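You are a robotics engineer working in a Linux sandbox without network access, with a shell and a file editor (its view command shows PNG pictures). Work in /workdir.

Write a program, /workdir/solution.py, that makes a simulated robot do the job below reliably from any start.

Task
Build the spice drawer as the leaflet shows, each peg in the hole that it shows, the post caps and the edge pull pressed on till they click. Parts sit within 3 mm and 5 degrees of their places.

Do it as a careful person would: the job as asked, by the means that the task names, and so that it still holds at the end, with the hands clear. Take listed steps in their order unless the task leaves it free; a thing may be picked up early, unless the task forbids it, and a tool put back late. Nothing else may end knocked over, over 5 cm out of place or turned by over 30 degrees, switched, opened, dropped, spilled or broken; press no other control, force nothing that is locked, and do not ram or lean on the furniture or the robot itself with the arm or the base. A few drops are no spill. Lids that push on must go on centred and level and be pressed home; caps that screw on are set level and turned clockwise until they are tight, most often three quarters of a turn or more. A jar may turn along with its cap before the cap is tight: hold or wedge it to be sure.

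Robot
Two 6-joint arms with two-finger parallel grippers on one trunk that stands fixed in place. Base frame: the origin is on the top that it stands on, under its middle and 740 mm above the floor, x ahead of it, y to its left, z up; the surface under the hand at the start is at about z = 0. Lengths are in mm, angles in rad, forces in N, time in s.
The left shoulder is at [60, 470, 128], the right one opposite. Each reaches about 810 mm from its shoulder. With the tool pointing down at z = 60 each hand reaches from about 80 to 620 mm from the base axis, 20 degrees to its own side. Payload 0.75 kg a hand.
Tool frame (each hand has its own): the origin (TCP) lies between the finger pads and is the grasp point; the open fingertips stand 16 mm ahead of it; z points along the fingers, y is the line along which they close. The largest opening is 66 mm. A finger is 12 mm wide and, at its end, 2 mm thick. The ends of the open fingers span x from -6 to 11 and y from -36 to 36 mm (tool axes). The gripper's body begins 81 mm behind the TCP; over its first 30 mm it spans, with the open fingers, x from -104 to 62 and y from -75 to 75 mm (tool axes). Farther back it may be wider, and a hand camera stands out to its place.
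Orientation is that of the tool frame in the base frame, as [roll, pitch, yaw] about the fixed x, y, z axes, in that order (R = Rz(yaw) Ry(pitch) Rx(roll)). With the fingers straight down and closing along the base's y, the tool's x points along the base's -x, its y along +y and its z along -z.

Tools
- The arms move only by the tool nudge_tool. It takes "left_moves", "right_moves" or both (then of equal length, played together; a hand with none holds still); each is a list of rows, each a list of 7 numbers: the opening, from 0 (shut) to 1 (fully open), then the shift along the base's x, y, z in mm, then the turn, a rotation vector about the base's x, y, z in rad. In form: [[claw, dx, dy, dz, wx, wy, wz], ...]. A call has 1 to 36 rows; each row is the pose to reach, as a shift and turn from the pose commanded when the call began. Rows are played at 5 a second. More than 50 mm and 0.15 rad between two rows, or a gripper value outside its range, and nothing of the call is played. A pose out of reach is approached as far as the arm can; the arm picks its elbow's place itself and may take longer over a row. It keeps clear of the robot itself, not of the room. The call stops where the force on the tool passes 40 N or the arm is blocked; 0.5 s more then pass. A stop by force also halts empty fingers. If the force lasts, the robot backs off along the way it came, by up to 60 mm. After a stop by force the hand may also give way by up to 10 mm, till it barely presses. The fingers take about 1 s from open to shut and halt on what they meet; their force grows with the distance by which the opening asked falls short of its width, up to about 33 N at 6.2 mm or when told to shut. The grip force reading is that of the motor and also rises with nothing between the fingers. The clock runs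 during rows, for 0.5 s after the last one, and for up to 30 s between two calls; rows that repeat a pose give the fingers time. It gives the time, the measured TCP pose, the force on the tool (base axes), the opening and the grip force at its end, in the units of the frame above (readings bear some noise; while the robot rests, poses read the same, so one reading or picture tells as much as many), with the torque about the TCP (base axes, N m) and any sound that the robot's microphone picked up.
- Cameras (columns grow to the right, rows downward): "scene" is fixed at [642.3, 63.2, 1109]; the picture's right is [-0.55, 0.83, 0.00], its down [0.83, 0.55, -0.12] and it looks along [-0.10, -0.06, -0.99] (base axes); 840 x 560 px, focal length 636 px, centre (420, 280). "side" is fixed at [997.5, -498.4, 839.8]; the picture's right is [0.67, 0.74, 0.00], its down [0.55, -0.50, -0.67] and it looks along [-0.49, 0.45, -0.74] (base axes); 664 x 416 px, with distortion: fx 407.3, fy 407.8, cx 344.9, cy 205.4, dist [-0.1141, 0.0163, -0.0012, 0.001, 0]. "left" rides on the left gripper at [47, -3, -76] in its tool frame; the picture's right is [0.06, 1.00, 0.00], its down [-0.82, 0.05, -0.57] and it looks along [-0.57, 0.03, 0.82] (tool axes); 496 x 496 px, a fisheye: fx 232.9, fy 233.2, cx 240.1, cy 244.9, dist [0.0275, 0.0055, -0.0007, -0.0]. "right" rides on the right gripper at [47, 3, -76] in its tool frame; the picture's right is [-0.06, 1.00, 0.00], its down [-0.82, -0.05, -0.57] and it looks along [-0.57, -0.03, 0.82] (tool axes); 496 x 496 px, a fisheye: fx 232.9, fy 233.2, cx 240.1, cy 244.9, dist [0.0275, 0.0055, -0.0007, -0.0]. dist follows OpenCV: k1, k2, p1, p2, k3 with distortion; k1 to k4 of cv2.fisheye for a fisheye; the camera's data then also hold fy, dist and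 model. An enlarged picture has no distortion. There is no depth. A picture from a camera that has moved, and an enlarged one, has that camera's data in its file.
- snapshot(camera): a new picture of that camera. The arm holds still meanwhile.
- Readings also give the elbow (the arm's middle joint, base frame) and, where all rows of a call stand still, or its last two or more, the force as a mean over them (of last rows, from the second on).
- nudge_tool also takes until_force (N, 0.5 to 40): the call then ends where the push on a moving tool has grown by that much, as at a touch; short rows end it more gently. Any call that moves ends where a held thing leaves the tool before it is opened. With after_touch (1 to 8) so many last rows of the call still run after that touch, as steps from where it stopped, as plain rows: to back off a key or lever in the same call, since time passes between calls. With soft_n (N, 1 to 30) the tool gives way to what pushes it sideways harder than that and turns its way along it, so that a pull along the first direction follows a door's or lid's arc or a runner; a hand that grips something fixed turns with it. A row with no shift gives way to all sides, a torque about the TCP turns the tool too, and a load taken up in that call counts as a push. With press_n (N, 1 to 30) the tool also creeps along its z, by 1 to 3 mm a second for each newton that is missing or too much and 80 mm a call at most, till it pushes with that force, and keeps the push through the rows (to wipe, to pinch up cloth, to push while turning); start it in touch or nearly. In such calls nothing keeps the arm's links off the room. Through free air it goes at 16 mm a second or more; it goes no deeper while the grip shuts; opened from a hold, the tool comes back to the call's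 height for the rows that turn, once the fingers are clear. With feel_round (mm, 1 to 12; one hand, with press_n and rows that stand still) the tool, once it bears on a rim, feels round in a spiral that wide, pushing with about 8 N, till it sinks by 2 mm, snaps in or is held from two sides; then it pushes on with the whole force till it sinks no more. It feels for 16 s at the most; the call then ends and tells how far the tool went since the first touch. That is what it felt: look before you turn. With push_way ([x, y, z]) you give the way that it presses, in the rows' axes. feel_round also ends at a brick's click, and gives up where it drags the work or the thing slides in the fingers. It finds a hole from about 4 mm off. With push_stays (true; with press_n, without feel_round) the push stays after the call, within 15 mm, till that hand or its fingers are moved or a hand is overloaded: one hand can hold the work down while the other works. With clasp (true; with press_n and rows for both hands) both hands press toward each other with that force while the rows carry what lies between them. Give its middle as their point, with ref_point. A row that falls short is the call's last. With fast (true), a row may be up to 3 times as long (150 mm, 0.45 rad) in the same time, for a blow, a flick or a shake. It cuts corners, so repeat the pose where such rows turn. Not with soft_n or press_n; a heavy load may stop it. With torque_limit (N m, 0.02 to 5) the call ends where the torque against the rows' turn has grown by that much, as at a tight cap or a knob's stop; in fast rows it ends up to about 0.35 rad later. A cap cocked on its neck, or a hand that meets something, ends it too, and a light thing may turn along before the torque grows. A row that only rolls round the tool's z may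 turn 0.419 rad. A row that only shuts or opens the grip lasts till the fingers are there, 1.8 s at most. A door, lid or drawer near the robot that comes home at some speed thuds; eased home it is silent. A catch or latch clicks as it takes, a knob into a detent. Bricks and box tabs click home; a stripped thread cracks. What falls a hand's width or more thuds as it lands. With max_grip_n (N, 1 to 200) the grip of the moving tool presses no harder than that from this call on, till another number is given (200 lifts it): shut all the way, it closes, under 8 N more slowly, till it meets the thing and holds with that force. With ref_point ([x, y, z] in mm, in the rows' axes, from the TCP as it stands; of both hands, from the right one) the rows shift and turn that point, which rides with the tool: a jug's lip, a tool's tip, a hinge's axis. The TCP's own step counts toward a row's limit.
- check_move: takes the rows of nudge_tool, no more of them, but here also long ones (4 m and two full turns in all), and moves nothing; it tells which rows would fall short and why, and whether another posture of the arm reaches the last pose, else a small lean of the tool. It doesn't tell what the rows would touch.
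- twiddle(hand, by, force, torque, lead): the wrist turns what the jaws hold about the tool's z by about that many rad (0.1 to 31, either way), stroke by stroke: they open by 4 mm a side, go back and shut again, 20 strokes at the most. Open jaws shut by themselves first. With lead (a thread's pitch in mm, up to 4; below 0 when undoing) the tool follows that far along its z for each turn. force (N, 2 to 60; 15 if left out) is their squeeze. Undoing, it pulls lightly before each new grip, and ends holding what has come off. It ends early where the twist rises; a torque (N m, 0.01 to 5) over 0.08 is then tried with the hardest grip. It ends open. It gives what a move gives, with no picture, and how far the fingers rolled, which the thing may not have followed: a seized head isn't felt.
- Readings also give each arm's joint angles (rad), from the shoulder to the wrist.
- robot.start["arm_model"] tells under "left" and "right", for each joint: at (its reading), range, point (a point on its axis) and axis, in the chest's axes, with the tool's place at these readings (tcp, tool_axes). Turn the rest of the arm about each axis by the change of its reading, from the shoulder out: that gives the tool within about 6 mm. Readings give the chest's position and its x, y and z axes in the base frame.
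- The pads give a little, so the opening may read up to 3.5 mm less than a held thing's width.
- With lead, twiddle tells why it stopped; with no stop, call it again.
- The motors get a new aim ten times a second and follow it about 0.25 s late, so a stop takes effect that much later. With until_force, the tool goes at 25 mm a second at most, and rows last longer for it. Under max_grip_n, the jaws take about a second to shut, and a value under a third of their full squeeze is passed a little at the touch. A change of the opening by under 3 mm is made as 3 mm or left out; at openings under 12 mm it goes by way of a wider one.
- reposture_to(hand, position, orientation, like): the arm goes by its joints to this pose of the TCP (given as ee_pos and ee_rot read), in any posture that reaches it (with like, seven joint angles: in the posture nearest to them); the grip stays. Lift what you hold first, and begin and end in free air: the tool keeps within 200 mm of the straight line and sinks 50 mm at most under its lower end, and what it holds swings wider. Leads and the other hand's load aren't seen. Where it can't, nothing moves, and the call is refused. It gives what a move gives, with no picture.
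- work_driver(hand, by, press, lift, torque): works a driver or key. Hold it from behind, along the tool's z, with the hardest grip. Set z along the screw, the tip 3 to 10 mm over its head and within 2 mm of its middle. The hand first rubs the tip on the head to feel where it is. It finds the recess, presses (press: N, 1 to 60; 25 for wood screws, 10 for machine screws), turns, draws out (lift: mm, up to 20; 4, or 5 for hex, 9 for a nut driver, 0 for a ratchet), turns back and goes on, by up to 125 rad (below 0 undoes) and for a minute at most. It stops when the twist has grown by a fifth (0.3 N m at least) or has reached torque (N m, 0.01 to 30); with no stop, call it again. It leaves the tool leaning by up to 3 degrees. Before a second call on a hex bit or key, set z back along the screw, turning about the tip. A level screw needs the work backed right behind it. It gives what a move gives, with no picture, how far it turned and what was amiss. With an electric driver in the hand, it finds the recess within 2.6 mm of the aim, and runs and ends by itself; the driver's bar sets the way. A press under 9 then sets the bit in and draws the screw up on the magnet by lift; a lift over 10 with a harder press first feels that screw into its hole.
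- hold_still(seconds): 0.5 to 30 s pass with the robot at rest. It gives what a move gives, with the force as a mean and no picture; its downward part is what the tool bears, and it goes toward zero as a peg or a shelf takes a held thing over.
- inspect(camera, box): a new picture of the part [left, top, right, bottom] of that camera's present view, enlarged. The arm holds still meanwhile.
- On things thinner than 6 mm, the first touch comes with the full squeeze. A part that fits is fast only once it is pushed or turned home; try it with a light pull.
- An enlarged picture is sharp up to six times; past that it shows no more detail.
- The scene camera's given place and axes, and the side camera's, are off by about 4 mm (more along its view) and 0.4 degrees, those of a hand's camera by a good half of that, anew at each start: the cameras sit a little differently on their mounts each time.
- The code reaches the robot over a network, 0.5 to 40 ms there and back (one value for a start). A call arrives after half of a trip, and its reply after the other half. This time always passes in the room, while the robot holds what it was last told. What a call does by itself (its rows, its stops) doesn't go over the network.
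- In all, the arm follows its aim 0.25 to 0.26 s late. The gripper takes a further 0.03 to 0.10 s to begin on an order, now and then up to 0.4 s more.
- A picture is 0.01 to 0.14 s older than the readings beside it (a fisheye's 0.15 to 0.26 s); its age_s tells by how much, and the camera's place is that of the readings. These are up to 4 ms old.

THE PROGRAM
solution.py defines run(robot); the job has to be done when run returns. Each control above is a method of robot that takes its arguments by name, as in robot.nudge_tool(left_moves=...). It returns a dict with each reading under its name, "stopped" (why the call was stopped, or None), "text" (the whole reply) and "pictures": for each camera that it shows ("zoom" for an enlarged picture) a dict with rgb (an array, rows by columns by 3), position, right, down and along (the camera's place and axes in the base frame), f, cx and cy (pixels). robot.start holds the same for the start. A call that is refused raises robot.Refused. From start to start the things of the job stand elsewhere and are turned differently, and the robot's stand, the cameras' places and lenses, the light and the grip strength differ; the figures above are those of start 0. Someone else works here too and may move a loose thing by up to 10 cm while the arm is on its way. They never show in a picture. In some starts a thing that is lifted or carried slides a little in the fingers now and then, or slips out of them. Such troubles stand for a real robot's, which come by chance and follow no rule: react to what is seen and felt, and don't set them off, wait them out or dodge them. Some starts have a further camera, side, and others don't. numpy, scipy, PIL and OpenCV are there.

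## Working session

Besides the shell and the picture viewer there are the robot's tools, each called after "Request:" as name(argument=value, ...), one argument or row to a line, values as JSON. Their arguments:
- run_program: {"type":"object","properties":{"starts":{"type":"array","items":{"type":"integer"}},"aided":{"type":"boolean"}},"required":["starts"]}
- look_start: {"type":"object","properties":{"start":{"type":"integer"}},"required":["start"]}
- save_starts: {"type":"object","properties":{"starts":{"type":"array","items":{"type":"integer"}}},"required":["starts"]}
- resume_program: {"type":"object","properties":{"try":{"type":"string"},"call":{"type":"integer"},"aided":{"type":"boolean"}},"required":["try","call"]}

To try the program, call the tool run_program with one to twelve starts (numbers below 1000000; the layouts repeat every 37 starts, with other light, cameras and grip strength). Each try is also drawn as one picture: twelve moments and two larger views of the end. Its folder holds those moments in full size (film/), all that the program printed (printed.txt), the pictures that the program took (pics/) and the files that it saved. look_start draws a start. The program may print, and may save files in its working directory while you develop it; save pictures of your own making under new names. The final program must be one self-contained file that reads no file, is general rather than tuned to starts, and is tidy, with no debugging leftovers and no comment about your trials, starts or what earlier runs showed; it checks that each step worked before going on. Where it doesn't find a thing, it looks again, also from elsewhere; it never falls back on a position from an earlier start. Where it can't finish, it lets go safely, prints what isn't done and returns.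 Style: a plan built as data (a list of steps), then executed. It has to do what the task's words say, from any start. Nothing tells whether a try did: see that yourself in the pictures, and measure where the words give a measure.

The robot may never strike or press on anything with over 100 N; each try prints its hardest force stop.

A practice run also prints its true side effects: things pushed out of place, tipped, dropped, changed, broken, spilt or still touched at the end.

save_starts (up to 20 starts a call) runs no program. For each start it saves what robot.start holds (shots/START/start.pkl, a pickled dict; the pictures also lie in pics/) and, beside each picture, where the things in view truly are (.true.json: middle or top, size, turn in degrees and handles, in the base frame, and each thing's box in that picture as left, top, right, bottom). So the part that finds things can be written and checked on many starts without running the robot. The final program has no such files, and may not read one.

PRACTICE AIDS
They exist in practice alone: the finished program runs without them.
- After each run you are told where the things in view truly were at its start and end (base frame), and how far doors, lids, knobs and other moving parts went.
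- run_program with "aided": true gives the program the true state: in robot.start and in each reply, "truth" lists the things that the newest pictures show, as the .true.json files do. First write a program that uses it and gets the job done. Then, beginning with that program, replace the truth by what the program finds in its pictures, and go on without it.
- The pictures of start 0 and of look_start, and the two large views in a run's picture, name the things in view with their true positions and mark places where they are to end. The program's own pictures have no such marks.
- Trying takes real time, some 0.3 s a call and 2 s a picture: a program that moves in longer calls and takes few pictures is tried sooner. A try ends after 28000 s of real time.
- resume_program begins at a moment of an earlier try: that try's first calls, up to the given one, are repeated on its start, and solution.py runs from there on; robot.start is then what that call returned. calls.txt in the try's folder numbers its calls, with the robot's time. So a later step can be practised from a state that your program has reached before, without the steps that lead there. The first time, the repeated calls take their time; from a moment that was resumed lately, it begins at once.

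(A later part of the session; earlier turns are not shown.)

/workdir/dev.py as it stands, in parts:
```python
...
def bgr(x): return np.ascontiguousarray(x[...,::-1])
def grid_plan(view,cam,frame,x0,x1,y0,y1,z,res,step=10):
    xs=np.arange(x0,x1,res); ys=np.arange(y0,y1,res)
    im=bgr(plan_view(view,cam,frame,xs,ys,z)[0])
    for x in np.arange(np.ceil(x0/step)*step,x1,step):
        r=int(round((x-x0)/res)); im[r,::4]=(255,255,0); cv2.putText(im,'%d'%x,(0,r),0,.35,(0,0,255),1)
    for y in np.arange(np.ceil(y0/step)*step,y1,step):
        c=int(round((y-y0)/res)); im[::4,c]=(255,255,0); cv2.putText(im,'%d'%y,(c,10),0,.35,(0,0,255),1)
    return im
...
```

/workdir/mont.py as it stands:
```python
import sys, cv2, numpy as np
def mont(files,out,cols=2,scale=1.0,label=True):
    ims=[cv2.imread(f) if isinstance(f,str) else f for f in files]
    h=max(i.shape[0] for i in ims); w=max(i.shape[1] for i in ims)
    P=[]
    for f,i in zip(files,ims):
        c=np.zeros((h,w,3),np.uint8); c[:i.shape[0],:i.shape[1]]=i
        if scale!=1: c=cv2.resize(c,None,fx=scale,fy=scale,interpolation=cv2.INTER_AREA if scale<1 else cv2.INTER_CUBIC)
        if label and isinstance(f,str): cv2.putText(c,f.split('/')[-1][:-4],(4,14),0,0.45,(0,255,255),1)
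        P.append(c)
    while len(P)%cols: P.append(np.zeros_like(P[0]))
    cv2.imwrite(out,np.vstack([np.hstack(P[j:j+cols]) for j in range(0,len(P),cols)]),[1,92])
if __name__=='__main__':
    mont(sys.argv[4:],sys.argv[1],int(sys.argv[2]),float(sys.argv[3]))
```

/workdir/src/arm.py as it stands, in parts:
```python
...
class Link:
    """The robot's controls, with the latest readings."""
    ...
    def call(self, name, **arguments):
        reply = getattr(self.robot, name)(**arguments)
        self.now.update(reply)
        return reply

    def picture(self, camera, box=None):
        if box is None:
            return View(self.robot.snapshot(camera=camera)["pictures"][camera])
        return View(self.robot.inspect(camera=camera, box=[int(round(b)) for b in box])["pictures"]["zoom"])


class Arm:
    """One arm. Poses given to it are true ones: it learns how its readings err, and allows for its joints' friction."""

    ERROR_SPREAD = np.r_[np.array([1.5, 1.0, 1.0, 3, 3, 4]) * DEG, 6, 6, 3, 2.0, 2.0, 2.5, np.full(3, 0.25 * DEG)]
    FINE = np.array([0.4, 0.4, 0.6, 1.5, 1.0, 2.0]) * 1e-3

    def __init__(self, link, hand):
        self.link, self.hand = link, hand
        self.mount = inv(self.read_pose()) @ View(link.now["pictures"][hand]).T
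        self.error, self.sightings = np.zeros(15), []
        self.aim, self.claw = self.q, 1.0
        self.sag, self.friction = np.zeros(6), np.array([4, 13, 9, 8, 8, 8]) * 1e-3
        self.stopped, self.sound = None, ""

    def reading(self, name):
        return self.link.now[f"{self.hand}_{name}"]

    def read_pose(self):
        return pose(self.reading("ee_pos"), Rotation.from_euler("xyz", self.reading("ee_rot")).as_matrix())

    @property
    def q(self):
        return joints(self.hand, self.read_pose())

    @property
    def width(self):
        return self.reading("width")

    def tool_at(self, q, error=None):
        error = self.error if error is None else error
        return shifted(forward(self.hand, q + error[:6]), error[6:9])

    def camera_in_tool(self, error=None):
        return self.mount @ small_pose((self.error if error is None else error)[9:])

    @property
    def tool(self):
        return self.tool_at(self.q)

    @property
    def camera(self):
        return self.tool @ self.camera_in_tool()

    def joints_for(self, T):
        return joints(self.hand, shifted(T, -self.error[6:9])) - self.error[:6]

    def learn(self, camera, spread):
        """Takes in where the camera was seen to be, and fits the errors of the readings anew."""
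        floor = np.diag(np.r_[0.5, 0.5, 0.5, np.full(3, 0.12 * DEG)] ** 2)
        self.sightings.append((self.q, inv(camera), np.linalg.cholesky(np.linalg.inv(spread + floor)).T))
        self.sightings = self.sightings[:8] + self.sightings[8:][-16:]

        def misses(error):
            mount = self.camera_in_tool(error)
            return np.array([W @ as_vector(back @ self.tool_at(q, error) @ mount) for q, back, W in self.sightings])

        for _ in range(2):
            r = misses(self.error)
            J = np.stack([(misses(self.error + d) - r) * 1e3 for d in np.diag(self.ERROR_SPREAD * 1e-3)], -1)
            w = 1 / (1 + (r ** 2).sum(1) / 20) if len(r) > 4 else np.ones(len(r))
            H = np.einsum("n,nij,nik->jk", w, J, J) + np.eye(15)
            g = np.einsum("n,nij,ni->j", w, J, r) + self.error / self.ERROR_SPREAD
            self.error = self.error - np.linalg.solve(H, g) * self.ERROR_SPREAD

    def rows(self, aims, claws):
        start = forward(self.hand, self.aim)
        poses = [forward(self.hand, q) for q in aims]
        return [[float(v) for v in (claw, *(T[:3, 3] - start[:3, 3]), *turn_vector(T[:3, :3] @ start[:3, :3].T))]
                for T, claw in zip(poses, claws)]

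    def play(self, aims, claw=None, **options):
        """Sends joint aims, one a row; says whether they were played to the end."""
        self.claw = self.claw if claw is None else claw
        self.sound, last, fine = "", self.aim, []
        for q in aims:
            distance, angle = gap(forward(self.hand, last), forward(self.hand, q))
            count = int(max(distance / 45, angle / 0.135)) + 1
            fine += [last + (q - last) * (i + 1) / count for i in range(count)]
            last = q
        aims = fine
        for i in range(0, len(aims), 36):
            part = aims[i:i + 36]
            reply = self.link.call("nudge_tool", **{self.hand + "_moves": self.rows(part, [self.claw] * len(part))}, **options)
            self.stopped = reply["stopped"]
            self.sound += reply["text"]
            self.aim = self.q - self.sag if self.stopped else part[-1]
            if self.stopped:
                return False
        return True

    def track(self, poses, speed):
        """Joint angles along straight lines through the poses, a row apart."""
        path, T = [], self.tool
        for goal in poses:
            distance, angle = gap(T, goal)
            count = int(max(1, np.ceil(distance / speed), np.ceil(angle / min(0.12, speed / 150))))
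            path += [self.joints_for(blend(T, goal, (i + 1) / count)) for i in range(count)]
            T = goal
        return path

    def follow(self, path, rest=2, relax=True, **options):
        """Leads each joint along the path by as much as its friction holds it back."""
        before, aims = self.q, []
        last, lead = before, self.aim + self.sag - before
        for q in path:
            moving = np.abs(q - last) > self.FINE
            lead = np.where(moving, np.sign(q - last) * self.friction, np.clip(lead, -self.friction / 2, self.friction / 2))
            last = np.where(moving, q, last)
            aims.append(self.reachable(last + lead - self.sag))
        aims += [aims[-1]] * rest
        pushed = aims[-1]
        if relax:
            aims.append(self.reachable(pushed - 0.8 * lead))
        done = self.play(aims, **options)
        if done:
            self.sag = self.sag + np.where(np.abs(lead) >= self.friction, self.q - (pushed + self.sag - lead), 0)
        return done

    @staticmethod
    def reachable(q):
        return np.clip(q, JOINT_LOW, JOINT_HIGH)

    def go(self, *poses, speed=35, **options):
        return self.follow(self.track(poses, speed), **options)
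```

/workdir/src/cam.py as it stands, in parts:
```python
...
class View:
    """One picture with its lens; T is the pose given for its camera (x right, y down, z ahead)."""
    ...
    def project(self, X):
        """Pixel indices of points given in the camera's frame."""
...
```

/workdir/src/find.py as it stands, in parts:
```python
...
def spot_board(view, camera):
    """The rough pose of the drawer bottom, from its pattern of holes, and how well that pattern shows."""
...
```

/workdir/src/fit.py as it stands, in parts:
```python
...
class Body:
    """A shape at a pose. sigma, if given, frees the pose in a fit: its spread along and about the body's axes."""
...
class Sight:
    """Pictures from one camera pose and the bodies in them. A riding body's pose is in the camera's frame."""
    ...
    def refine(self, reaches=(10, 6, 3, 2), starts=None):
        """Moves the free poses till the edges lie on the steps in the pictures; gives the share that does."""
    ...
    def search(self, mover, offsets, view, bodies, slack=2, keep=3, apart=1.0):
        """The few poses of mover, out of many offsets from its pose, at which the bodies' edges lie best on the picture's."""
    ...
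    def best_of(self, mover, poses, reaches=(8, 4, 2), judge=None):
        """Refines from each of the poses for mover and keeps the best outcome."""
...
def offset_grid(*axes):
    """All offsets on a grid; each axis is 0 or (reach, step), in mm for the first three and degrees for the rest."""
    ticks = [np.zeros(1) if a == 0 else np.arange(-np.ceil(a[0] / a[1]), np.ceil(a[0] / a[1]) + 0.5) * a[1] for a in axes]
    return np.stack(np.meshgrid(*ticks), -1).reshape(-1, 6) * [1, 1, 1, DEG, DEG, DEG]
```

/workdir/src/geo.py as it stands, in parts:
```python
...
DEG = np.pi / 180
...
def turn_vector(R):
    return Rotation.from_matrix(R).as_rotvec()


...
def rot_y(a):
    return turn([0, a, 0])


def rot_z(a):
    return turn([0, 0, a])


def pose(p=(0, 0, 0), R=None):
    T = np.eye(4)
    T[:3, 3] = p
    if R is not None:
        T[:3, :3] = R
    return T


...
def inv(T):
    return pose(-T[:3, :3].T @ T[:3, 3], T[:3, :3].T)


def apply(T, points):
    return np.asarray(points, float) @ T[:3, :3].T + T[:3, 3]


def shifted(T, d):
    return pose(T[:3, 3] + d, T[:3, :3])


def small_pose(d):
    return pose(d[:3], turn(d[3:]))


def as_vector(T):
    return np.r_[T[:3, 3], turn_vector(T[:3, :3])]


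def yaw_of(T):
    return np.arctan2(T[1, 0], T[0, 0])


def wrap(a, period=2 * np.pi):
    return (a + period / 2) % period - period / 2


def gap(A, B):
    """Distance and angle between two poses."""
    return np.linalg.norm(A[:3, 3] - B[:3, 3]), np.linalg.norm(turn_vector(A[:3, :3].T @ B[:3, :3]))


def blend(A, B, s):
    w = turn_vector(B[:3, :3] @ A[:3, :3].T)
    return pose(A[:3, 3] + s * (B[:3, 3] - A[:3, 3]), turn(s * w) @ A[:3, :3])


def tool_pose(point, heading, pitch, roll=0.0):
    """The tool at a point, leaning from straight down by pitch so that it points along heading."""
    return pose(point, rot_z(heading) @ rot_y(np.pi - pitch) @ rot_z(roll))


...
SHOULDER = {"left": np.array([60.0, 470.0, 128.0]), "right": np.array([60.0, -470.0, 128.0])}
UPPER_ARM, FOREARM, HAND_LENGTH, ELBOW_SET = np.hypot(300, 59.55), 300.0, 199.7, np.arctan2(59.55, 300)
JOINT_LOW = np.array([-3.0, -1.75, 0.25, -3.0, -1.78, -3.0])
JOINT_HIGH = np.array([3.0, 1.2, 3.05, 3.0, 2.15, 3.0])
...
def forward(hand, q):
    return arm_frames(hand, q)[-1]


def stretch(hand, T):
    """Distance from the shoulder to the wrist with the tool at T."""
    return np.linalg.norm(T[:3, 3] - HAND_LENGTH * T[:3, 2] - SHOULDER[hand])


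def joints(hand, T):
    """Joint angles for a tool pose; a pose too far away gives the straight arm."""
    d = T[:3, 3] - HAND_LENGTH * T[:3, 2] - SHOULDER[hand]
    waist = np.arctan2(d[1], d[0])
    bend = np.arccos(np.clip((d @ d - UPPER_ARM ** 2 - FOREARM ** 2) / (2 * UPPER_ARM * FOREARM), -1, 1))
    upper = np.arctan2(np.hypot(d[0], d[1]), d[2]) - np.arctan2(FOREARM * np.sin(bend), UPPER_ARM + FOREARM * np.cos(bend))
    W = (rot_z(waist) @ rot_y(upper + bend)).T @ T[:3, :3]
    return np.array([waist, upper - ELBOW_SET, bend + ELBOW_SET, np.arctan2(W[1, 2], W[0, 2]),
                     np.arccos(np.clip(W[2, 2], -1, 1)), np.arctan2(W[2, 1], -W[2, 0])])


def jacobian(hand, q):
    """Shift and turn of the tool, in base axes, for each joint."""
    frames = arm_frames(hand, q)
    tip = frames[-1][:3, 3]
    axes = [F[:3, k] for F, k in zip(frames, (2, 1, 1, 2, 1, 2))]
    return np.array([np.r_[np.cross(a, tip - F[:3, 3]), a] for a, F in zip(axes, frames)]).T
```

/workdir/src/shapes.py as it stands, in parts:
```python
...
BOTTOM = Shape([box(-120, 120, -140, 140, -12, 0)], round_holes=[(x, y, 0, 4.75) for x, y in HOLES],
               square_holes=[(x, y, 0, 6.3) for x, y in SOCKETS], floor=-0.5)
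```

```bash
cd /workdir && python3 - <<'E'
import re
s=open('src/geo.py').read()
old=s[s.index('def joints(hand, T):'):s.index('def jacobian')]
new='''def joints(hand, T, like=(0, 0, 0, 0, 1, 0)):
    """Joint angles for a tool pose, with the wrist as in like; a pose too far away gives the straight arm."""
    d = T[:3, 3] - HAND_LENGTH * T[:3, 2] - SHOULDER[hand]
    waist = np.arctan2(d[1], d[0])
    bend = np.arccos(np.clip((d @ d - UPPER_ARM ** 2 - FOREARM ** 2) / (2 * UPPER_ARM * FOREARM), -1, 1))
    upper = np.arctan2(np.hypot(d[0], d[1]), d[2]) - np.arctan2(FOREARM * np.sin(bend), UPPER_ARM + FOREARM * np.cos(bend))
    W = (rot_z(waist) @ rot_y(upper + bend)).T @ T[:3, :3]
    wrist = np.array([np.arctan2(W[1, 2], W[0, 2]), np.arccos(np.clip(W[2, 2], -1, 1)), np.arctan2(W[2, 1], -W[2, 0])])
    flipped = wrap(wrist * [1, -1, 1] + [np.pi, 0, np.pi])
    if np.abs(flipped - like[3:]).sum() < np.abs(wrist - like[3:]).sum():
        wrist = flipped
    return np.r_[waist, upper - ELBOW_SET, bend + ELBOW_SET, wrist]


'''
open('src/geo.py','w').write(s.replace(old,new))
s=open('src/arm.py').read()
head=s[:s.index('class Arm:')]
new='''class Arm:
    """One arm. Poses given to it are true ones: it learns how its readings err, and allows for its joints' friction."""

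    ERROR_SPREAD = np.r_[np.array([1.5, 1.0, 1.0, 3, 3, 4]) * DEG, 10, 10, 3, 2.0, 2.0, 2.5, np.full(3, 0.25 * DEG)]
    FRICTION = np.array([4.0, 12.0, 5.5, 3.5, 3.5, 2.5]) * 1e-3

    def __init__(self, link, hand):
        self.link, self.hand = link, hand
        self.signs = np.array([-1, 1, 1, -1, 1, -1]) if hand == "left" else np.ones(6)
        self.mount = inv(self.read_pose()) @ View(link.now["pictures"][hand]).T
        self.error, self.sightings = np.zeros(15), []
        self.aim, self.claw = self.q, 1.0
        self.sag, self.slack = np.zeros(6), np.zeros(6)
        self.stopped, self.sound = None, ""

    def reading(self, name):
        return self.link.now[f"{self.hand}_{name}"]

    def read_pose(self):
        return pose(self.reading("ee_pos"), Rotation.from_euler("xyz", self.reading("ee_rot")).as_matrix())

    @property
    def q(self):
        return joints(self.hand, self.read_pose(), np.delete(self.reading("joint angles"), 2) * self.signs)

    @property
    def width(self):
        return self.reading("width")

    def tool_at(self, q, error=None):
        error = self.error if error is None else error
        return shifted(forward(self.hand, q + error[:6]), error[6:9])

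    def camera_in_tool(self, error=None):
        return self.mount @ small_pose((self.error if error is None else error)[9:])

    @property
    def tool(self):
        return self.tool_at(self.q)

    @property
    def camera(self):
        return self.tool @ self.camera_in_tool()

    def joints_for(self, T, like=None):
        like = self.q if like is None else like
        return joints(self.hand, shifted(T, -self.error[6:9]), like + self.error[:6]) - self.error[:6]

    def learn(self, camera, spread):
        """Takes in where the camera was seen to be, and fits the errors of the readings anew."""
        floor = np.diag(np.r_[0.5, 0.5, 0.5, np.full(3, 0.12 * DEG)] ** 2)
        self.sightings.append((self.q, inv(camera), np.linalg.cholesky(np.linalg.inv(spread + floor)).T))
        self.sightings = self.sightings[:8] + self.sightings[8:][-16:]

        def misses(error):
            mount = self.camera_in_tool(error)
            return np.array([W @ as_vector(back @ self.tool_at(q, error) @ mount) for q, back, W in self.sightings])

        for _ in range(2):
            r = misses(self.error)
            J = np.stack([(misses(self.error + d) - r) * 1e3 for d in np.diag(self.ERROR_SPREAD * 1e-3)], -1)
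            w = 1 / (1 + (r ** 2).sum(1) / 20) if len(r) > 4 else np.ones(len(r))
            H = np.einsum("n,nij,nik->jk", w, J, J) + np.eye(15)
            g = np.einsum("n,nij,ni->j", w, J, r) + self.error / self.ERROR_SPREAD
            self.error = self.error - np.linalg.solve(H, g) * self.ERROR_SPREAD

    def play(self, aims, claw=None, **options):
        """Sends joint aims, one a row; says whether they were played to the end."""
        self.claw = self.claw if claw is None else claw
        self.sound, last, poses = "", self.aim, []
        for q in aims:
            distance, angle = gap(forward(self.hand, last), forward(self.hand, q))
            count = int(max(distance / 42, angle / 0.13)) + 1
            poses += [last + (q - last) * (i + 1) / count for i in range(count)]
            last = q
        for i in range(0, len(poses), 36):
            start, before, part = forward(self.hand, self.aim), self.q, poses[i:i + 36]
            rows = [[self.claw, *(T[:3, 3] - start[:3, 3]), *turn_vector(T[:3, :3] @ start[:3, :3].T)]
                    for T in (forward(self.hand, q) for q in part)]
            reply = self.link.call("nudge_tool", **{self.hand + "_moves": np.array(rows).tolist()}, **options)
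            self.stopped, self.sound = reply["stopped"], self.sound + reply["text"]
            if self.stopped:
                self.aim, self.slack = self.q - self.sag, np.zeros(6)
                return False
            self.slack = np.clip(self.slack + part[-1] - self.aim - (self.q - before), -self.FRICTION, self.FRICTION)
            self.aim = part[-1]
        return True

    def track(self, poses, speed):
        """Joint angles along straight lines through the poses, a row apart."""
        path, T = [self.q], self.tool
        for goal in poses:
            distance, angle = gap(T, goal)
            count = int(max(1, np.ceil(distance / speed), np.ceil(angle / min(0.12, speed / 150))))
            for i in range(count):
                path.append(self.joints_for(blend(T, goal, (i + 1) / count), path[-1]))
            T = goal
        return path[1:]

    def follow(self, path, rest=1, free=True, **options):
        """Leads each joint along the path by as much as its friction holds it back."""
        last, lead, travel, aims = self.q, self.slack, np.zeros(6), []
        for q in path:
            step = q - last
            travel = np.where(step * travel < 0, step, travel + step)
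            lead = np.clip(lead + 4 * step, -self.FRICTION, self.FRICTION)
            aims.append(np.clip(q + lead - self.sag, JOINT_LOW, JOINT_HIGH))
            last = q
        done = self.play(aims + [aims[-1]] * rest, **options)
        if done and free:
            self.sag = self.sag + np.where(np.abs(travel) > 2 * self.FRICTION, 0.7, 0.3) * (self.q - self.aim + lead - self.sag)
            self.slack = np.clip(self.aim + self.sag - self.q, -self.FRICTION, self.FRICTION)
        return done

    def go(self, *poses, speed=35, **options):
        return self.follow(self.track(poses, speed), **options)

    def steer(self, point, shift, weights=(1, 1, 0.4), rows=2, **options):
        """Shifts a point that rides with the tool by a small step. Only the command's place changes, as turns come out coarse."""
        q = self.q
        J = jacobian(self.hand, q + self.error[:6])
        moves = J[:3] + np.cross(J[3:].T, self.tool[:3, :3] @ point).T
        spread = np.linalg.inv(jacobian(self.hand, self.aim))[:, :3]
        best = np.zeros(3)
        for size in (6.0, 2.0, 0.6, 0.2):
            tries = best + size * CUBE
            load = self.slack + tries @ spread.T
            slip = load - np.clip(load, -self.FRICTION, self.FRICTION)
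            cost = (((slip @ moves.T - shift) * weights) ** 2).sum(1) + 0.001 * ((tries - shift) ** 2).sum(1) + 300 * ((slip @ J[3:].T) ** 2).sum(1)
            best = tries[cost.argmin()]
        start = forward(self.hand, self.aim)
        return self.play([joints(self.hand, shifted(start, best * min(1, (i + 1) / rows)), self.aim) for i in range(rows + 1)], **options)

    def grip(self, width, rows=1, **options):
        return self.play([self.aim] * rows, claw=min(1.0, width / 66), **options)


CUBE = np.stack(np.meshgrid(*[np.arange(-4, 5)] * 3), -1).reshape(-1, 3) * 0.75
'''
open('src/arm.py','w').write(head+new)
E
cat > exp/base.py <<'E'

import pickle
np.set_printoptions(precision=2, suppress=True, linewidth=200)
LOG=open('log.txt','w')
def log(*a): print(*a,file=LOG,flush=True)
SAVE=[]
def keep(tag,view,**k):
    view._smooth={}
    SAVE.append(dict(tag=tag,view=dict(view.__dict__),**k))
def dump(): pickle.dump(SAVE,open('data.pkl','wb'))
def zoom_box(view,camera,points,margin=1.15,least=6):
    uv=view.project(apply(inv(camera),points)); lo,hi=uv.min(0),uv.max(0); c=(lo+hi)/2
    w=max((hi-lo)[0]*margin,(hi-lo)[1]*margin*view.width/view.height,view.width/least); h=w*view.height/view.width
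    c=np.clip(c,[w/2,h/2],[view.width-w/2,view.height-h/2])
    return [c[0]-w/2,c[1]-h/2,c[0]+w/2,c[1]+h/2]
class W0:
    def __init__(s,robot):
        s.L=Link(robot); s.A={h:Arm(s.L,h) for h in SHOULDER}; s.robot=robot
        for h,g in (('left',1),('right',-1)):
            a=s.A[h]; T=a.tool; U=shifted(T,[0,0,max(0,280-T[2,3])])
            a.go(U,tool_pose((330,g*470,280),0,.1)); s.sync(a)
        v=s.scene=s.L.picture('scene'); B,_=spot_board(v,v.T)
        s.cam=Body(None,v.T,[4,4,8,.4,.4,.4]); s.board=Body(BOTTOM,B,[20,20,.01,.01,.01,5])
        z=s.L.picture('scene',zoom_box(v,v.T,apply(B,[(x,y,0) for x in (-125,125) for y in (-145,145)])))
        Sight([v],Body(None,v.T),[s.board]).refine((5,3))
        sc=Sight([z],s.cam,[s.board]).refine((12,6,3,2)); log('board',s.board.T[:3,3],yaw_of(s.board.T)/DEG,sc,as_vector(inv(v.T)@s.cam.T))
        s.board.sigma=None
    def sync(s,a):
        T=forward(a.hand,a.aim)
        s.L.call('reposture_to',hand=a.hand,position=T[:3,3].tolist(),orientation=Rotation.from_matrix(T[:3,:3]).as_euler('xyz').tolist())
        a.sag=a.q-a.aim
    def zoom(s,points,tag,**k):
        z=s.L.picture('scene',zoom_box(s.scene,s.cam.T,points)); keep(tag,z,cam=s.cam.T,board=s.board.T,**k); return z
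    def sight(s,a,wide=False,tag='cal'):
        v=s.L.picture(a.hand); c=Body(None,a.camera,[15,15,15,4,4,4]); S=Sight([v],c,[s.board]); before=a.camera
        if wide:
            P=[]
            for dz in (-15,0,15):
                c.T=shifted(before,[0,0,dz]); P+=S.search(c,offset_grid(0,0,0,(10,1),(10,1),(8,2)),v,[s.board],slack=3,keep=3)
            c.T=before.copy(); sc=S.best_of(c,P,(12,8,4,2))
        else: sc=S.best_of(c,S.search(c,offset_grid(0,0,0,(3,.6),(3,.6),(2,1)),v,[s.board],slack=2,keep=2)+[before])
        d=as_vector(inv(before)@c.T)
        if sc>.5: a.learn(c.T,c.spread)
        e=as_vector(inv(a.camera)@c.T)
        log(a.hand,'sight %.2f n %d'%(sc,s.board.count),'was',d[:3],d[3:]/DEG,'now',e[:3],e[3:]/DEG)
        keep(tag,v,cam=c.T,board=s.board.T,tool=a.tool,width=a.width)
    def calibrate(s,a):
        g=1 if a.hand=='left' else -1; b=s.board.T[:3,3]
        for i,(d,hd,p) in enumerate([((10,g*110,170),-.6,.45),((-30,g*60,120),-1.4,.6),((40,g*110,90),-.3,.8),((20,g*60,90),-.9,.75)]):
            T=tool_pose(b+d,g*hd,p)
            while stretch(a.hand,T)>570: T=shifted(T,[-5,g*5,0])
            a.go(T,rest=2); log('go miss',a.tool[:3,3]-T[:3,3],'sag',a.sag*1e3); s.sight(a,i==0)
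        log('error',a.error[:6]/DEG,a.error[6:12],a.error[12:]/DEG)
    def park(s,a):
        g=1 if a.hand=='left' else -1
        a.go(shifted(a.tool,[0,0,max(0,220-a.tool[2,3])]),tool_pose((330,g*470,280),0,.1))
    def snap(s,a,tag,points=None,least=6):
        v=s.L.picture(a.hand); keep(tag,v,cam=a.camera,tool=a.tool,board=s.board.T,width=a.width)
        if points is not None:
            z=s.L.picture(a.hand,zoom_box(v,a.camera,points,least=least)); keep(tag+'z',z,cam=a.camera,tool=a.tool,board=s.board.T,width=a.width,given=v.T)
    def st(s,a,tag=''):
        log(tag,'t',s.L.now['time'],'tool',a.tool[:3,3],'aim-q',(a.aim-a.q)*1e3,'F',a.reading('wrist_force'),a.reading('torque'),'w',a.width,a.stopped or '')
        SAVE.append(dict(tag='st',name=tag,hand=a.hand,q=a.q,aim=a.aim,F=np.r_[a.reading('wrist_force'),a.reading('torque')],tool=a.tool))
E
cat > exp/e5.py <<'E'
def run(robot):
    w=W0(robot); a=w.A['left']; r=w.A['right']
    try:
        w.calibrate(r); 
        B=w.board.T
        # low views of the board and rack
        r.go(tool_pose(apply(B,(-60,-150,40)),.9,.85)); w.snap(r,'boardside',apply(B,[(-120,-140,0),(-90,-140,-22)]))
        # gripper outline under the scene camera
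        for k,roll in enumerate((0,1.57)):
            for wd in (66,10):
                T=pose((560,-250,330),rot_z(.5)@rot_y(1.57)@rot_z(roll)); r.go(shifted(r.tool,[0,0,max(0,250-r.tool[2,3])]),T); r.grip(wd)
                w.zoom(apply(r.tool,[(x,y,z) for x in (-110,70) for y in (-80,80) for z in (20,-200)]),'gripper',tool=r.tool,width=r.width)
        r.grip(66); w.park(r)
        w.calibrate(a)
        a.grip(0)
        P=apply(B,(0,115,0)); T=tool_pose(P+[0,0,16],-.7,.7)
        a.go(shifted(T,[0,0,50]),shifted(T,[0,0,10])); w.st(a,'above')
        for k in range(14):
            a.steer(np.zeros(3),np.r_[T[:2,3]-a.tool[:2,3],-1.5]); w.st(a,'down')
        C=forward('left',a.aim)
        for k in range(5):
            a.play([joints('left',shifted(C,[0,0,-6*(k+1)]))]*2); w.st(a,'press')
        C=forward('left',a.aim)
        for k in range(8):
            a.play([joints('left',shifted(C,[-10*(k+1),0,0]))]*2); w.st(a,'drag')
        a.go(shifted(a.tool,[0,0,80])); w.st(a,'up'); w.park(a)
    finally: dump()
E
./b.sh src/geo.py src/cam.py src/shapes.py src/fit.py src/find.py src/arm.py exp/base.py exp/e5.py
cat > last <<'E'
#!/bin/bash
ls -d /workdir/runs/*/ | tail -${1:-1}
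E
chmod +x last
```

```text
(no output)
```

Request:
run_program(
  starts=[2],
)

```text
start 2: the program ran to its end; ended at 89 s after 70 calls; force stops 0; side effects: none; picture: runs/014_start2/film.png
truly, at the start (base frame, mm): drawer bottom middle [504.0, 0.0, 11.0], turned 94.0 degrees; corner post middle [410.0, 194.0, 52.0], turned 90.0 degrees; corner post middle [410.0, 248.0, 52.0], turned 90.0 degrees; corner post middle [410.0, 302.0, 52.0], turned 90.0 degrees; corner post middle [410.0, 356.0, 52.0], turned 90.0 degrees; jar peg middle [666.0, 59.0, 34.0], turned -40.0 degrees; jar peg middle [480.0, 248.0, 41.0], turned 90.0 degrees; jar peg middle [480.0, 302.0, 41.0], turned 90.0 degrees; jar peg middle [258.0, 272.0, 34.0], turned -9.0 degrees; short divider middle [625.0, -410.0, 36.0], turned 90.0 degrees; short divider middle [625.0, -260.0, 36.0], turned 90.0 degrees; long divider middle [572.0, -335.0, 36.0], turned 90.0 degrees; plain side panel middle [525.0, -335.0, 44.0], turned 90.0 degrees; ribbed side panel middle [477.0, -335.0, 44.0], turned 90.0 degrees; back panel middle [427.0, -335.0, 44.0], turned 90.0 degrees; oak front panel middle [372.0, -335.0, 44.0], turned 90.0 degrees
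truly, at the end (base frame, mm): drawer bottom middle [487.0, 13.0, 11.0], turned 99.0 degrees; corner post middle [403.0, 202.0, 52.0], turned 89.0 degrees; corner post middle [404.0, 255.0, 52.0], turned 89.0 degrees; corner post middle [405.0, 309.0, 52.0], turned 89.0 degrees; corner post middle [406.0, 363.0, 52.0], turned 89.0 degrees; jar peg middle [666.0, 59.0, 34.0], turned -40.0 degrees; jar peg middle [474.0, 254.0, 41.0], turned 89.0 degrees; jar peg middle [475.0, 308.0, 41.0], turned 89.0 degrees; jar peg middle [258.0, 272.0, 34.0], turned -9.0 degrees; short divider middle [625.0, -410.0, 36.0], turned 90.0 degrees; short divider middle [625.0, -260.0, 36.0], turned 90.0 degrees; long divider middle [572.0, -335.0, 36.0], turned 90.0 degrees; plain side panel middle [525.0, -335.0, 44.0], turned 90.0 degrees; ribbed side panel middle [477.0, -335.0, 44.0], turned 90.0 degrees; back panel middle [427.0, -335.0, 44.0], turned 90.0 degrees; oak front panel middle [372.0, -335.0, 44.0], turned 90.0 degrees
```

```bash
cd /workdir && cat $(./last)log.txt | tr -s ' '
```

```text
board [505.48 -1.9 22. ] 4.037044989784793 0.9068917539301389 [-0.06 0.11 2.61 -0. 0. -0. ]
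go miss [ -4.68 3.4 -10.6 ] sag [-0.78 17.35 14.53 0.01 -0.07 2.08]
right sight 0.82 n 197 was [-1.25 -0.9 -2.27] [-0.64 -1.81 5.93] now [-0.32 -0.53 0.01] [-0.09 0.04 0.05]
go miss [-0.78 1.06 -1.37] sag [ 1.46 20.24 11.49 -3.39 2.46 3.14]
right sight 0.85 n 194 was [-2.25 -0.76 -3.34] [-0.01 0.11 0.29] now [-1.35 0.1 -1.2 ] [-0.03 0.16 0.19]
go miss [ 0.16 -0.56 -0.31] sag [ 0.7 19.87 12.98 -4.13 0.99 3.56]
right sight 0.79 n 149 was [-0.2 -0.01 0.51] [ 0.04 0.12 -0.02] now [-0.22 -0.04 0.39] [0.02 0.09 0. ]
go miss [-0.85 1.5 -0.14] sag [ 1.61 21.09 11.4 1.68 2.32 0.17]
right sight 0.84 n 222 was [ 3.27 0.28 -0.66] [ 0.02 -0.59 -0.3 ] now [ 2.73 0.2 -0.48] [ 0.01 -0.5 -0.24]
error [-0.87 -0.07 0.31 2.28 -1.09 4.14] [-0.45 -4.74 0.71 1.55 -0.13 -1.82] [0.01 0.01 0. ]
go miss [ -2.08 0.4 -10.4 ] sag [-1.14 18.21 4.33 -0.06 2.08 -1.49]
left sight 0.84 n 238 was [-1.55 1.22 -1.92] [-1.67 -2. 3.52] now [-0.05 -0.24 -0.12] [-0.06 -0. 0.01]
go miss [-1.35 1.57 -4.33] sag [-0.03 20.9 5.71 -0.79 6.74 -0.35]
left sight 0.83 n 251 was [ 3.16 -0.64 0.41] [-0.12 0.22 0.01] now [ 0.31 -0.02 0.14] [ 0.03 0.01 -0.04]
go miss [-1.38 1.57 -3.17] sag [-0.41 20.39 13.36 6.68 4.79 -6.35]
left sight 0.88 n 194 was [ 0.36 -1.15 -0.06] [-0.28 0.04 0.13] now [ 0.15 -0.89 -0.07] [-0.24 -0.03 0.04]
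go miss [ 0.27 0.49 -0.04] sag [ 0.44 19.62 15.61 3.67 1.99 -4.05]
left sight 0.89 n 239 was [ 0.22 -0.49 0.05] [-0.06 -0.15 0.06] now [ 0.18 -0.34 0.02] [-0.05 -0.1 0.04]
error [-0.09 -0.05 -0.12 0.63 -1.43 3.71] [-4.2 -3.51 -0.43 1.19 -0.78 -2.37] [ 0. -0.04 -0.03]
above t 56.0 tool [499.66 109.65 53.98] aim-q [-3.62 -4.96 3.1 2.64 -9.98 1.96] F [1.2, -0.5, 0.8] [0.03, 0.08, 0.0] w 0.0 
down t 57.1 tool [496.49 112.22 50.06] aim-q [ 5.19 -32.83 2.01 5.27 -2.21 -1.76] F [3.9, -2.5, -1.3] [-0.02, -0.01, 0.01] w 0.0 
down t 58.3 tool [496.63 114.2 48.35] aim-q [ 2.43 -22.4 -3. 15.85 -5.07 -14.06] F [1.8, -1.6, 0.1] [0.05, 0.06, 0.03] w 0.0 
down t 59.4 tool [497.58 114.43 46.69] aim-q [ -4.9 -6.89 -11.64 13.2 -8.09 -15.69] F [-2.4, 2.4, 1.8] [0.05, 0.06, -0.04] w 0.0 
down t 60.6 tool [497.65 113.69 45.5 ] aim-q [ -6.13 -4.83 -15.65 13.13 -4.06 -15.2 ] F [-1.5, 1.2, 1.5] [0.04, 0.06, -0.04] w 0.0 
down t 61.7 tool [498.17 112.07 44.4 ] aim-q [ 1.92 -6.22 -8.27 12.44 -4.79 -10.08] F [-0.6, 0.4, 1.6] [0.04, 0.07, 0.0] w 0.0 
down t 63.0 tool [498.55 112.24 44.42] aim-q [ -0.49 -12.63 -0.94 10.32 -4.95 -12.28] F [0.4, -0.4, 1.4] [-0.01, -0.02, -0.02] w 0.0 
down t 64.1 tool [497.96 112.76 43.41] aim-q [ 0.98 -11.46 -2.33 10.62 -3.4 -7.64] F [1.1, -1.4, 1.3] [0.02, 0.02, 0.0] w 0.0 
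down t 65.2 tool [497.87 112.65 41.01] aim-q [ 2.11 -6.24 -8.53 8.62 -2.31 -4.9 ] F [-0.8, 0.2, 1.3] [0.04, 0.05, 0.01] w 0.0 
down t 66.4 tool [498.75 111.89 40.94] aim-q [ 2.1 -5.18 1.11 10.76 -3.08 -7.35] F [0.4, -0.1, 4.8] [0.05, 0.04, 0.03] w 0.0 
down t 67.5 tool [498.73 111.88 40.85] aim-q [ 2.17 -12.78 2.87 12.36 4.51 -12.28] F [3.3, -1.9, 3.6] [-0.01, 0.02, 0.03] w 0.0 
down t 68.7 tool [498.62 111.95 40.86] aim-q [ 2.53 -18.64 5.9 7.94 7.59 -6.28] F [3.4, -3.8, 2.9] [-0.02, -0.04, 0.01] w 0.0 
down t 69.8 tool [498.13 112.68 40.76] aim-q [ 0.68 -16.76 4.65 16. 8.8 -14.09] F [2.9, -3.8, 3.6] [-0.02, -0.04, -0.02] w 0.0 
down t 70.9 tool [498.1 112.72 40.77] aim-q [ -6.41 -1.89 -3.94 19.87 1.18 -22.22] F [-2.3, 3.2, 6.8] [0.03, 0.02, 0.02] w 0.0 
down t 72.1 tool [498.35 112.49 40.71] aim-q [ -6.72 -6.81 9.47 11.28 -0.18 -14.41] F [-0.8, 1.5, 8.0] [0.04, 0.0, -0.01] w 0.0 
press t 73.0 tool [498.6 111.98 40.85] aim-q [-5.74 5.42 6.86 5.39 1.73 -3.13] F [-0.7, 2.2, 9.3] [0.05, 0.05, 0.04] w 0.0 
press t 74.0 tool [500.49 110.76 40.9 ] aim-q [ -6.52 13.32 9.95 14.8 4.63 -12.17] F [-3.3, 4.2, 14.9] [0.09, 0.03, 0.0] w 0.0 
press t 74.9 tool [501.84 109.38 40.65] aim-q [-5.65 21.47 11.95 11.78 7.57 -9.31] F [-4.7, 3.9, 17.1] [0.04, 0.06, 0.05] w 0.0 
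press t 75.8 tool [503.43 108.33 40.48] aim-q [ -5.96 29.77 15.06 14.49 7.2 -11.29] F [-6.2, 6.6, 20.1] [0.02, 0.06, 0.05] w 0.0 
press t 76.8 tool [504.88 106.95 40.74] aim-q [-4.86 39.05 16.28 6.16 11.14 -0.21] F [-5.9, 5.3, 21.8] [0.05, 0.06, -0.01] w 0.0 
drag t 77.7 tool [501.87 105.71 40.53] aim-q [-11.44 24.67 34.64 4.51 20.82 -4.91] F [2.8, 0.3, 20.3] [0.04, -0.05, -0.03] w 0.0 
drag t 78.7 tool [491.16 105. 40.65] aim-q [-11.35 26.29 33.93 3.17 18.98 -4.06] F [2.7, -0.4, 20.3] [-0.01, -0.01, -0.02] w 0.0 
drag t 79.6 tool [482.78 104.66 40.57] aim-q [-15.04 23.79 37.36 11.82 21.26 -14.08] F [2.9, -0.7, 22.3] [-0.01, -0.03, -0.01] w 0.0 
drag t 80.5 tool [470.92 100.57 38.36] aim-q [-10.59 17.15 39.98 36.19 27.34 -38.84] F [11.2, -7.4, 12.7] [-0.03, -0.1, 0.02] w 0.0 
drag t 81.5 tool [465.86 103.86 38.47] aim-q [-24.84 14.93 43.77 35.56 30.58 -38.73] F [14.0, -10.9, 11.9] [-0.06, -0.15, 0.03] w 0.0 
drag t 82.4 tool [457.79 107.14 38.75] aim-q [-35.91 18.71 42.63 50.23 26.85 -54.63] F [14.6, -9.5, 12.3] [-0.01, -0.16, 0.05] w 0.0 
drag t 83.4 tool [450.89 109.94 38.9 ] aim-q [-48.81 19.63 44.66 37.72 28.17 -45.15] F [15.8, -9.7, 10.1] [-0.06, -0.24, 0.01] w 0.0 
drag t 84.3 tool [443.5 111.77 40.44] aim-q [-57.35 23.31 50.51 63.04 19.89 -73.33] F [10.9, -2.7, 17.3] [-0.01, -0.21, -0.13] w 0.0 
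up t 85.8 tool [440.73 110.16 120.37] aim-q [ 2.64 -28.22 -11.11 -7.3 -10.18 4.33] F [-0.8, 0.0, -2.3] [-0.01, 0.0, 0.05] w 0.0 
```

```bash
cd /workdir && cat >> dev.py <<'E'
def mkview(d):
    v=View.__new__(View); v.__dict__.update(d); v._smooth={}; return v
def load(run=None):
    run=run or sorted(glob.glob('/workdir/runs/*/data.pkl'))[-1][:-9]
    if not os.path.isdir(run): run=glob.glob(f'/workdir/runs/{run}_*')[0]
    S=pickle.load(open(run+'/data.pkl','rb'))
    for s in S:
        if 'view' in s: s['view']=mkview(s['view'])
    return S
def sheet(ims,out='v/a.jpg',cols=3,labels=None):
    h=max(i.shape[0] for i in ims); w=max(i.shape[1] for i in ims); rows=-(-len(ims)//cols)
    M=np.zeros((rows*h,cols*w,3),np.uint8)
    for k,i in enumerate(ims):
        r,c=divmod(k,cols); M[r*h:r*h+i.shape[0],c*w:c*w+i.shape[1]]=i
        if labels: cv2.putText(M,str(labels[k]),(c*w+3,r*h+i.shape[0]-6),0,.5,(0,255,255),1)
    cv2.imwrite('/workdir/'+out,M,[1,88])
def bright(im,g=.6): return (255*(im/255.)**g).astype(np.uint8)
E
cat > /tmp/a.py <<'E'
from dev import *
S=load(); G=[s for s in S if s['tag']=='gripper']
ims=[]
for k,s in enumerate(G):
    if k==1: continue
    # plane through tool origin
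    F=s['tool']@pose(R=np.array([[1,0,0],[0,0,-1],[0,1,0.]]) if k<2 else np.array([[0,0,1],[1,0,0],[0,1,0.]]))
    ims.append(bright(grid_plan(s['view'],s['cam'],F,-120,100,-210,30,0,.4,20)))
ims+= [bgr(s['view'].rgb) for s in S if s['tag'].startswith('boardside')]
sheet(ims,cols=3)
st=[s for s in S if s['tag']=='st']
tau=np.array([jacobian('left',s['q']).T@np.r_[s['F'][:3]/1e3,s['F'][3:]] for s in st]); d=np.array([s['aim']-s['q'] for s in st])
for j in range(6):
    c=np.polyfit(d[:,j],tau[:,j],1); print(j,c,np.std(np.polyval(c,d[:,j])-tau[:,j]),np.std(tau[:,j]))
print(st[5]['q'])
E
./py /tmp/a.py
```

```text
0 [-40.14   0.1 ] 0.3237516274828231 0.6794251126695562
1 [-219.14   -4.35] 1.5594055459101481 4.402244570937267
2 [-191.34   -1.6 ] 0.6362279904412753 3.779546641696557
3 [ 5.34 -0.06] 0.0547041048975651 0.09593745310087712
4 [-105.45   -0.63] 0.3677423141035061 1.349676437746596
5 [-1.77 -0.02] 0.030925199482051156 0.04376522472274349
[-0.66  0.48  1.7  -0.13  0.29  0.08]
```

View /workdir/v/a.jpg

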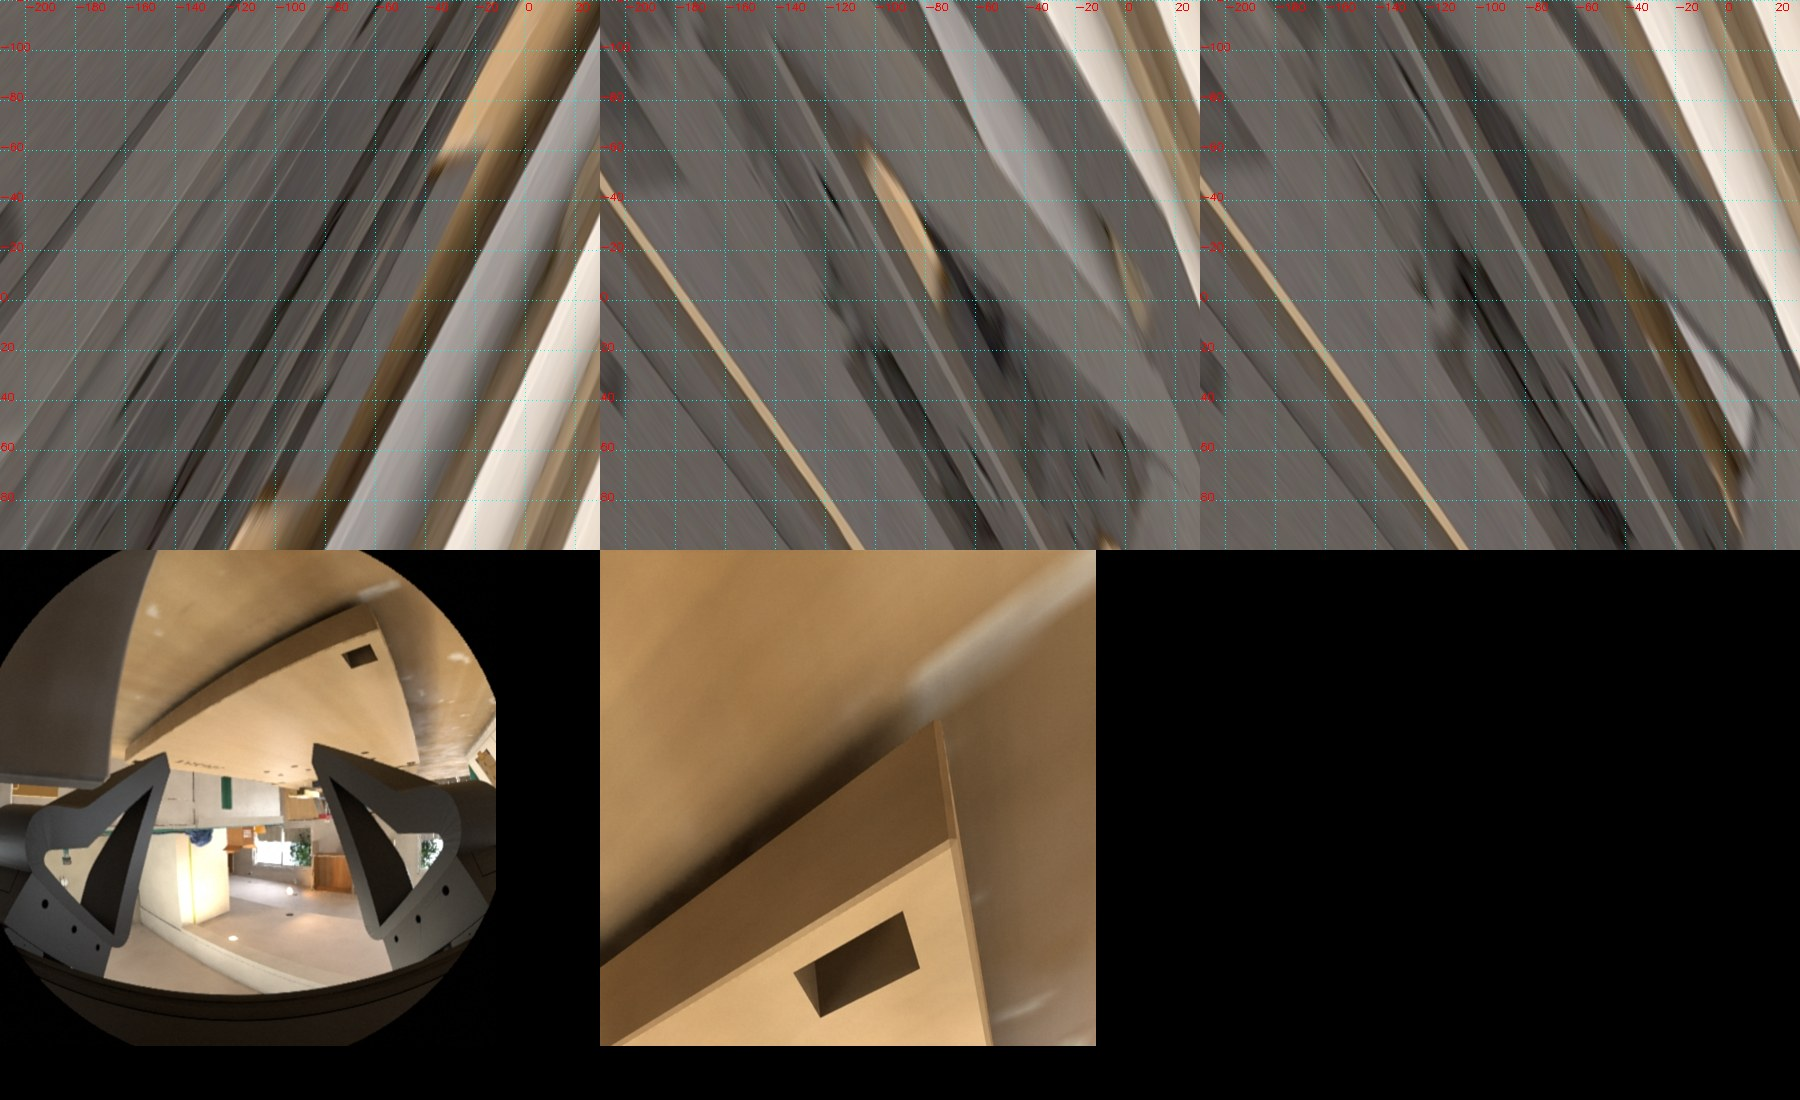

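```bash
cd /workdir && cat > /tmp/a.py <<'E'
from dev import *
S=load(); G=[s for s in S if s['tag']=='gripper']
ims=[]
for k,s in enumerate(G):
    if k==3: continue
    F=s['tool']@pose(R=np.array([[1,0,0],[0,0,-1],[0,1,0.]]) if k>=2 else np.array([[0,0,1],[1,0,0],[0,1,0.]]))
    ims.append(bright(grid_plan(s['view'],s['cam'],F,-120,100,-210,30,0,.4,20)))
sheet(ims,cols=3)
E
./py /tmp/a.py
```

```text
(no output)
```

View /workdir/v/a.jpg

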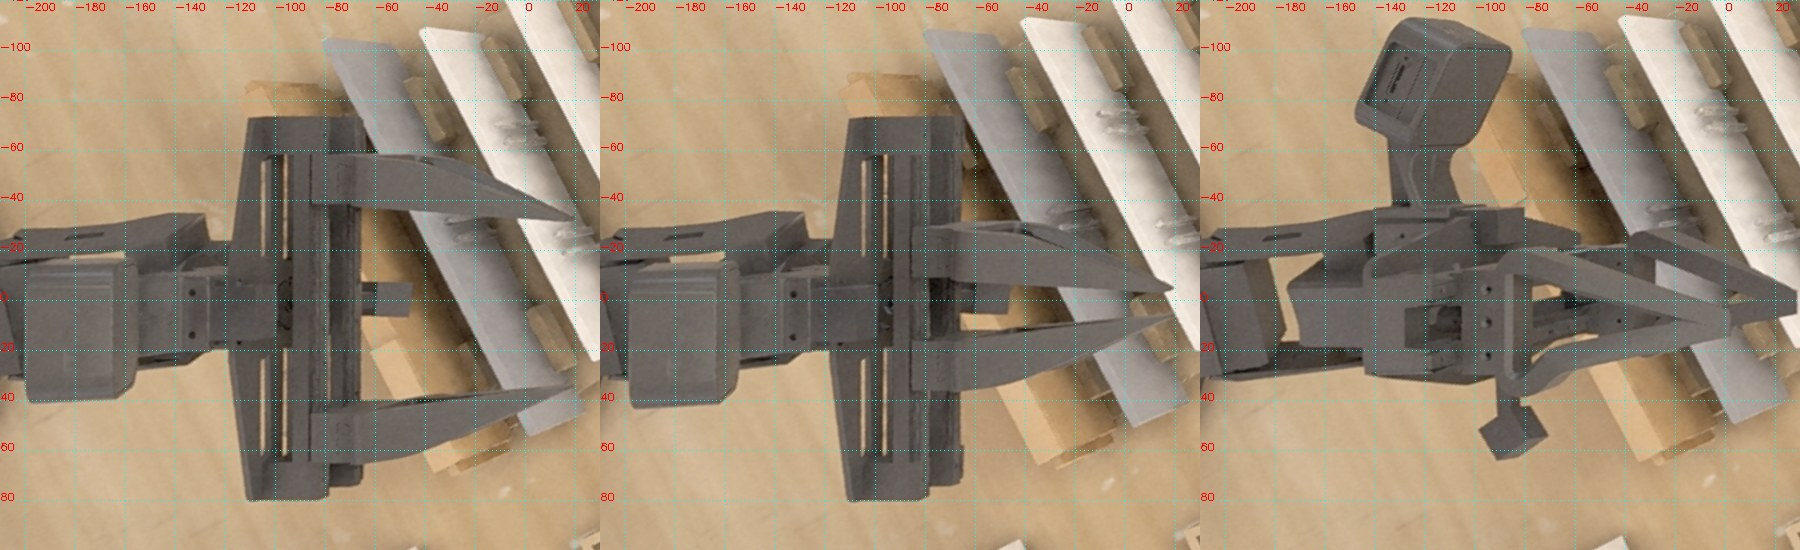

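```bash
cd /workdir && python3 - <<'E'
s=open('src/arm.py').read()
s=s.replace('''    def steer(self''','''    def swing(self, q, **options):
        """Goes to the joint angles by the shortest way in joint space."""
        start = self.q
        count = int(np.abs(q - start).max() / 0.09) + 2
        return self.follow([start + (q - start) * s for s in (1 - np.cos(np.linspace(0, np.pi, count + 1)[1:])) / 2], **options)

    def steer(self''')
s=s.replace("np.array([4.0, 12.0, 5.5, 3.5, 3.5, 2.5])","np.array([3.0, 9.0, 5.0, 2.0, 2.5, 1.5])")
s=s.replace("self.sag, self.slack = np.zeros(6), np.zeros(6)","self.sag, self.slack = np.zeros(6), np.zeros(6)")
open('src/arm.py','w').write(s)
E
cat > exp/e6.py <<'E'
def run(robot):
    w=W0(robot); a=w.A['left']; r=w.A['right']; o=np.array([1.5,-1.9,0])
    try:
        w.calibrate(a)
        def show(name,P,hd,pitch,opening,size):
            T=tool_pose(np.array(P)+o,hd,pitch); a.grip(opening)
            a.go(shifted(a.tool,[0,0,40]),shifted(T,[0,0,70]),rest=1); a.go(shifted(T,[0,0,25])); w.snap(a,name+'pre',T[:3,3]+np.array(size)*[[1],[-1]]); a.go(T,speed=10); w.st(a,name)
            a.grip(0); w.st(a,'shut'); w.snap(a,name+'grip'); G=a.tool
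            a.go(shifted(G,[0,0,25]),speed=8); a.go(shifted(G,[0,0,130])); w.st(a,'lifted')
            d=a.tool[:3,3]-G[:3,3]
            w.snap(a,name,np.array([[0,0,12],[0,0,12-2*size[2]],[size[0],size[1],0],[-size[0],-size[1],0]])+a.tool[:3,3])
            if size[2]>25: w.snap(a,name+'end',np.array([[0,0,37-2*size[2]],[0,0,5-2*size[2]]])+a.tool[:3,3])
            q0=a.q
            for pt in (1.3,2.2):
                q=a.joints_for(tool_pose((560,250,520),-.42,pt),q0); q[5]=2.95; q[3]=0; a.swing(q)
                w.zoom(apply(a.tool,[(x,y,z) for x in (-30,50) for y in (-40,40) for z in (-20,60)]),name+'up',tool=a.tool,width=a.width)
            a.swing(q0); a.go(shifted(G,[0,0,30])); a.go(G,speed=6); a.grip(opening); a.go(shifted(G,[0,0,60]))
        show('pull',(615,275,33),-np.pi/2,.4,66,(25,40,12))
        show('cap',(540,356,32),-np.pi/2,.5,50,(20,20,12))
        show('post',(410,356,88),-np.pi/2,.7,44,(14,14,47))
        show('peg',(480,302,64),-np.pi/2,.6,40,(12,12,34))
        w.park(a)
    finally: dump()
E
cat > be.sh <<'E'
#!/bin/bash
cd /workdir; ./b.sh src/geo.py src/cam.py src/shapes.py src/fit.py src/find.py src/arm.py exp/base.py exp/$1.py
E
chmod +x be.sh; ./be.sh e6
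```

```text
(no output)
```

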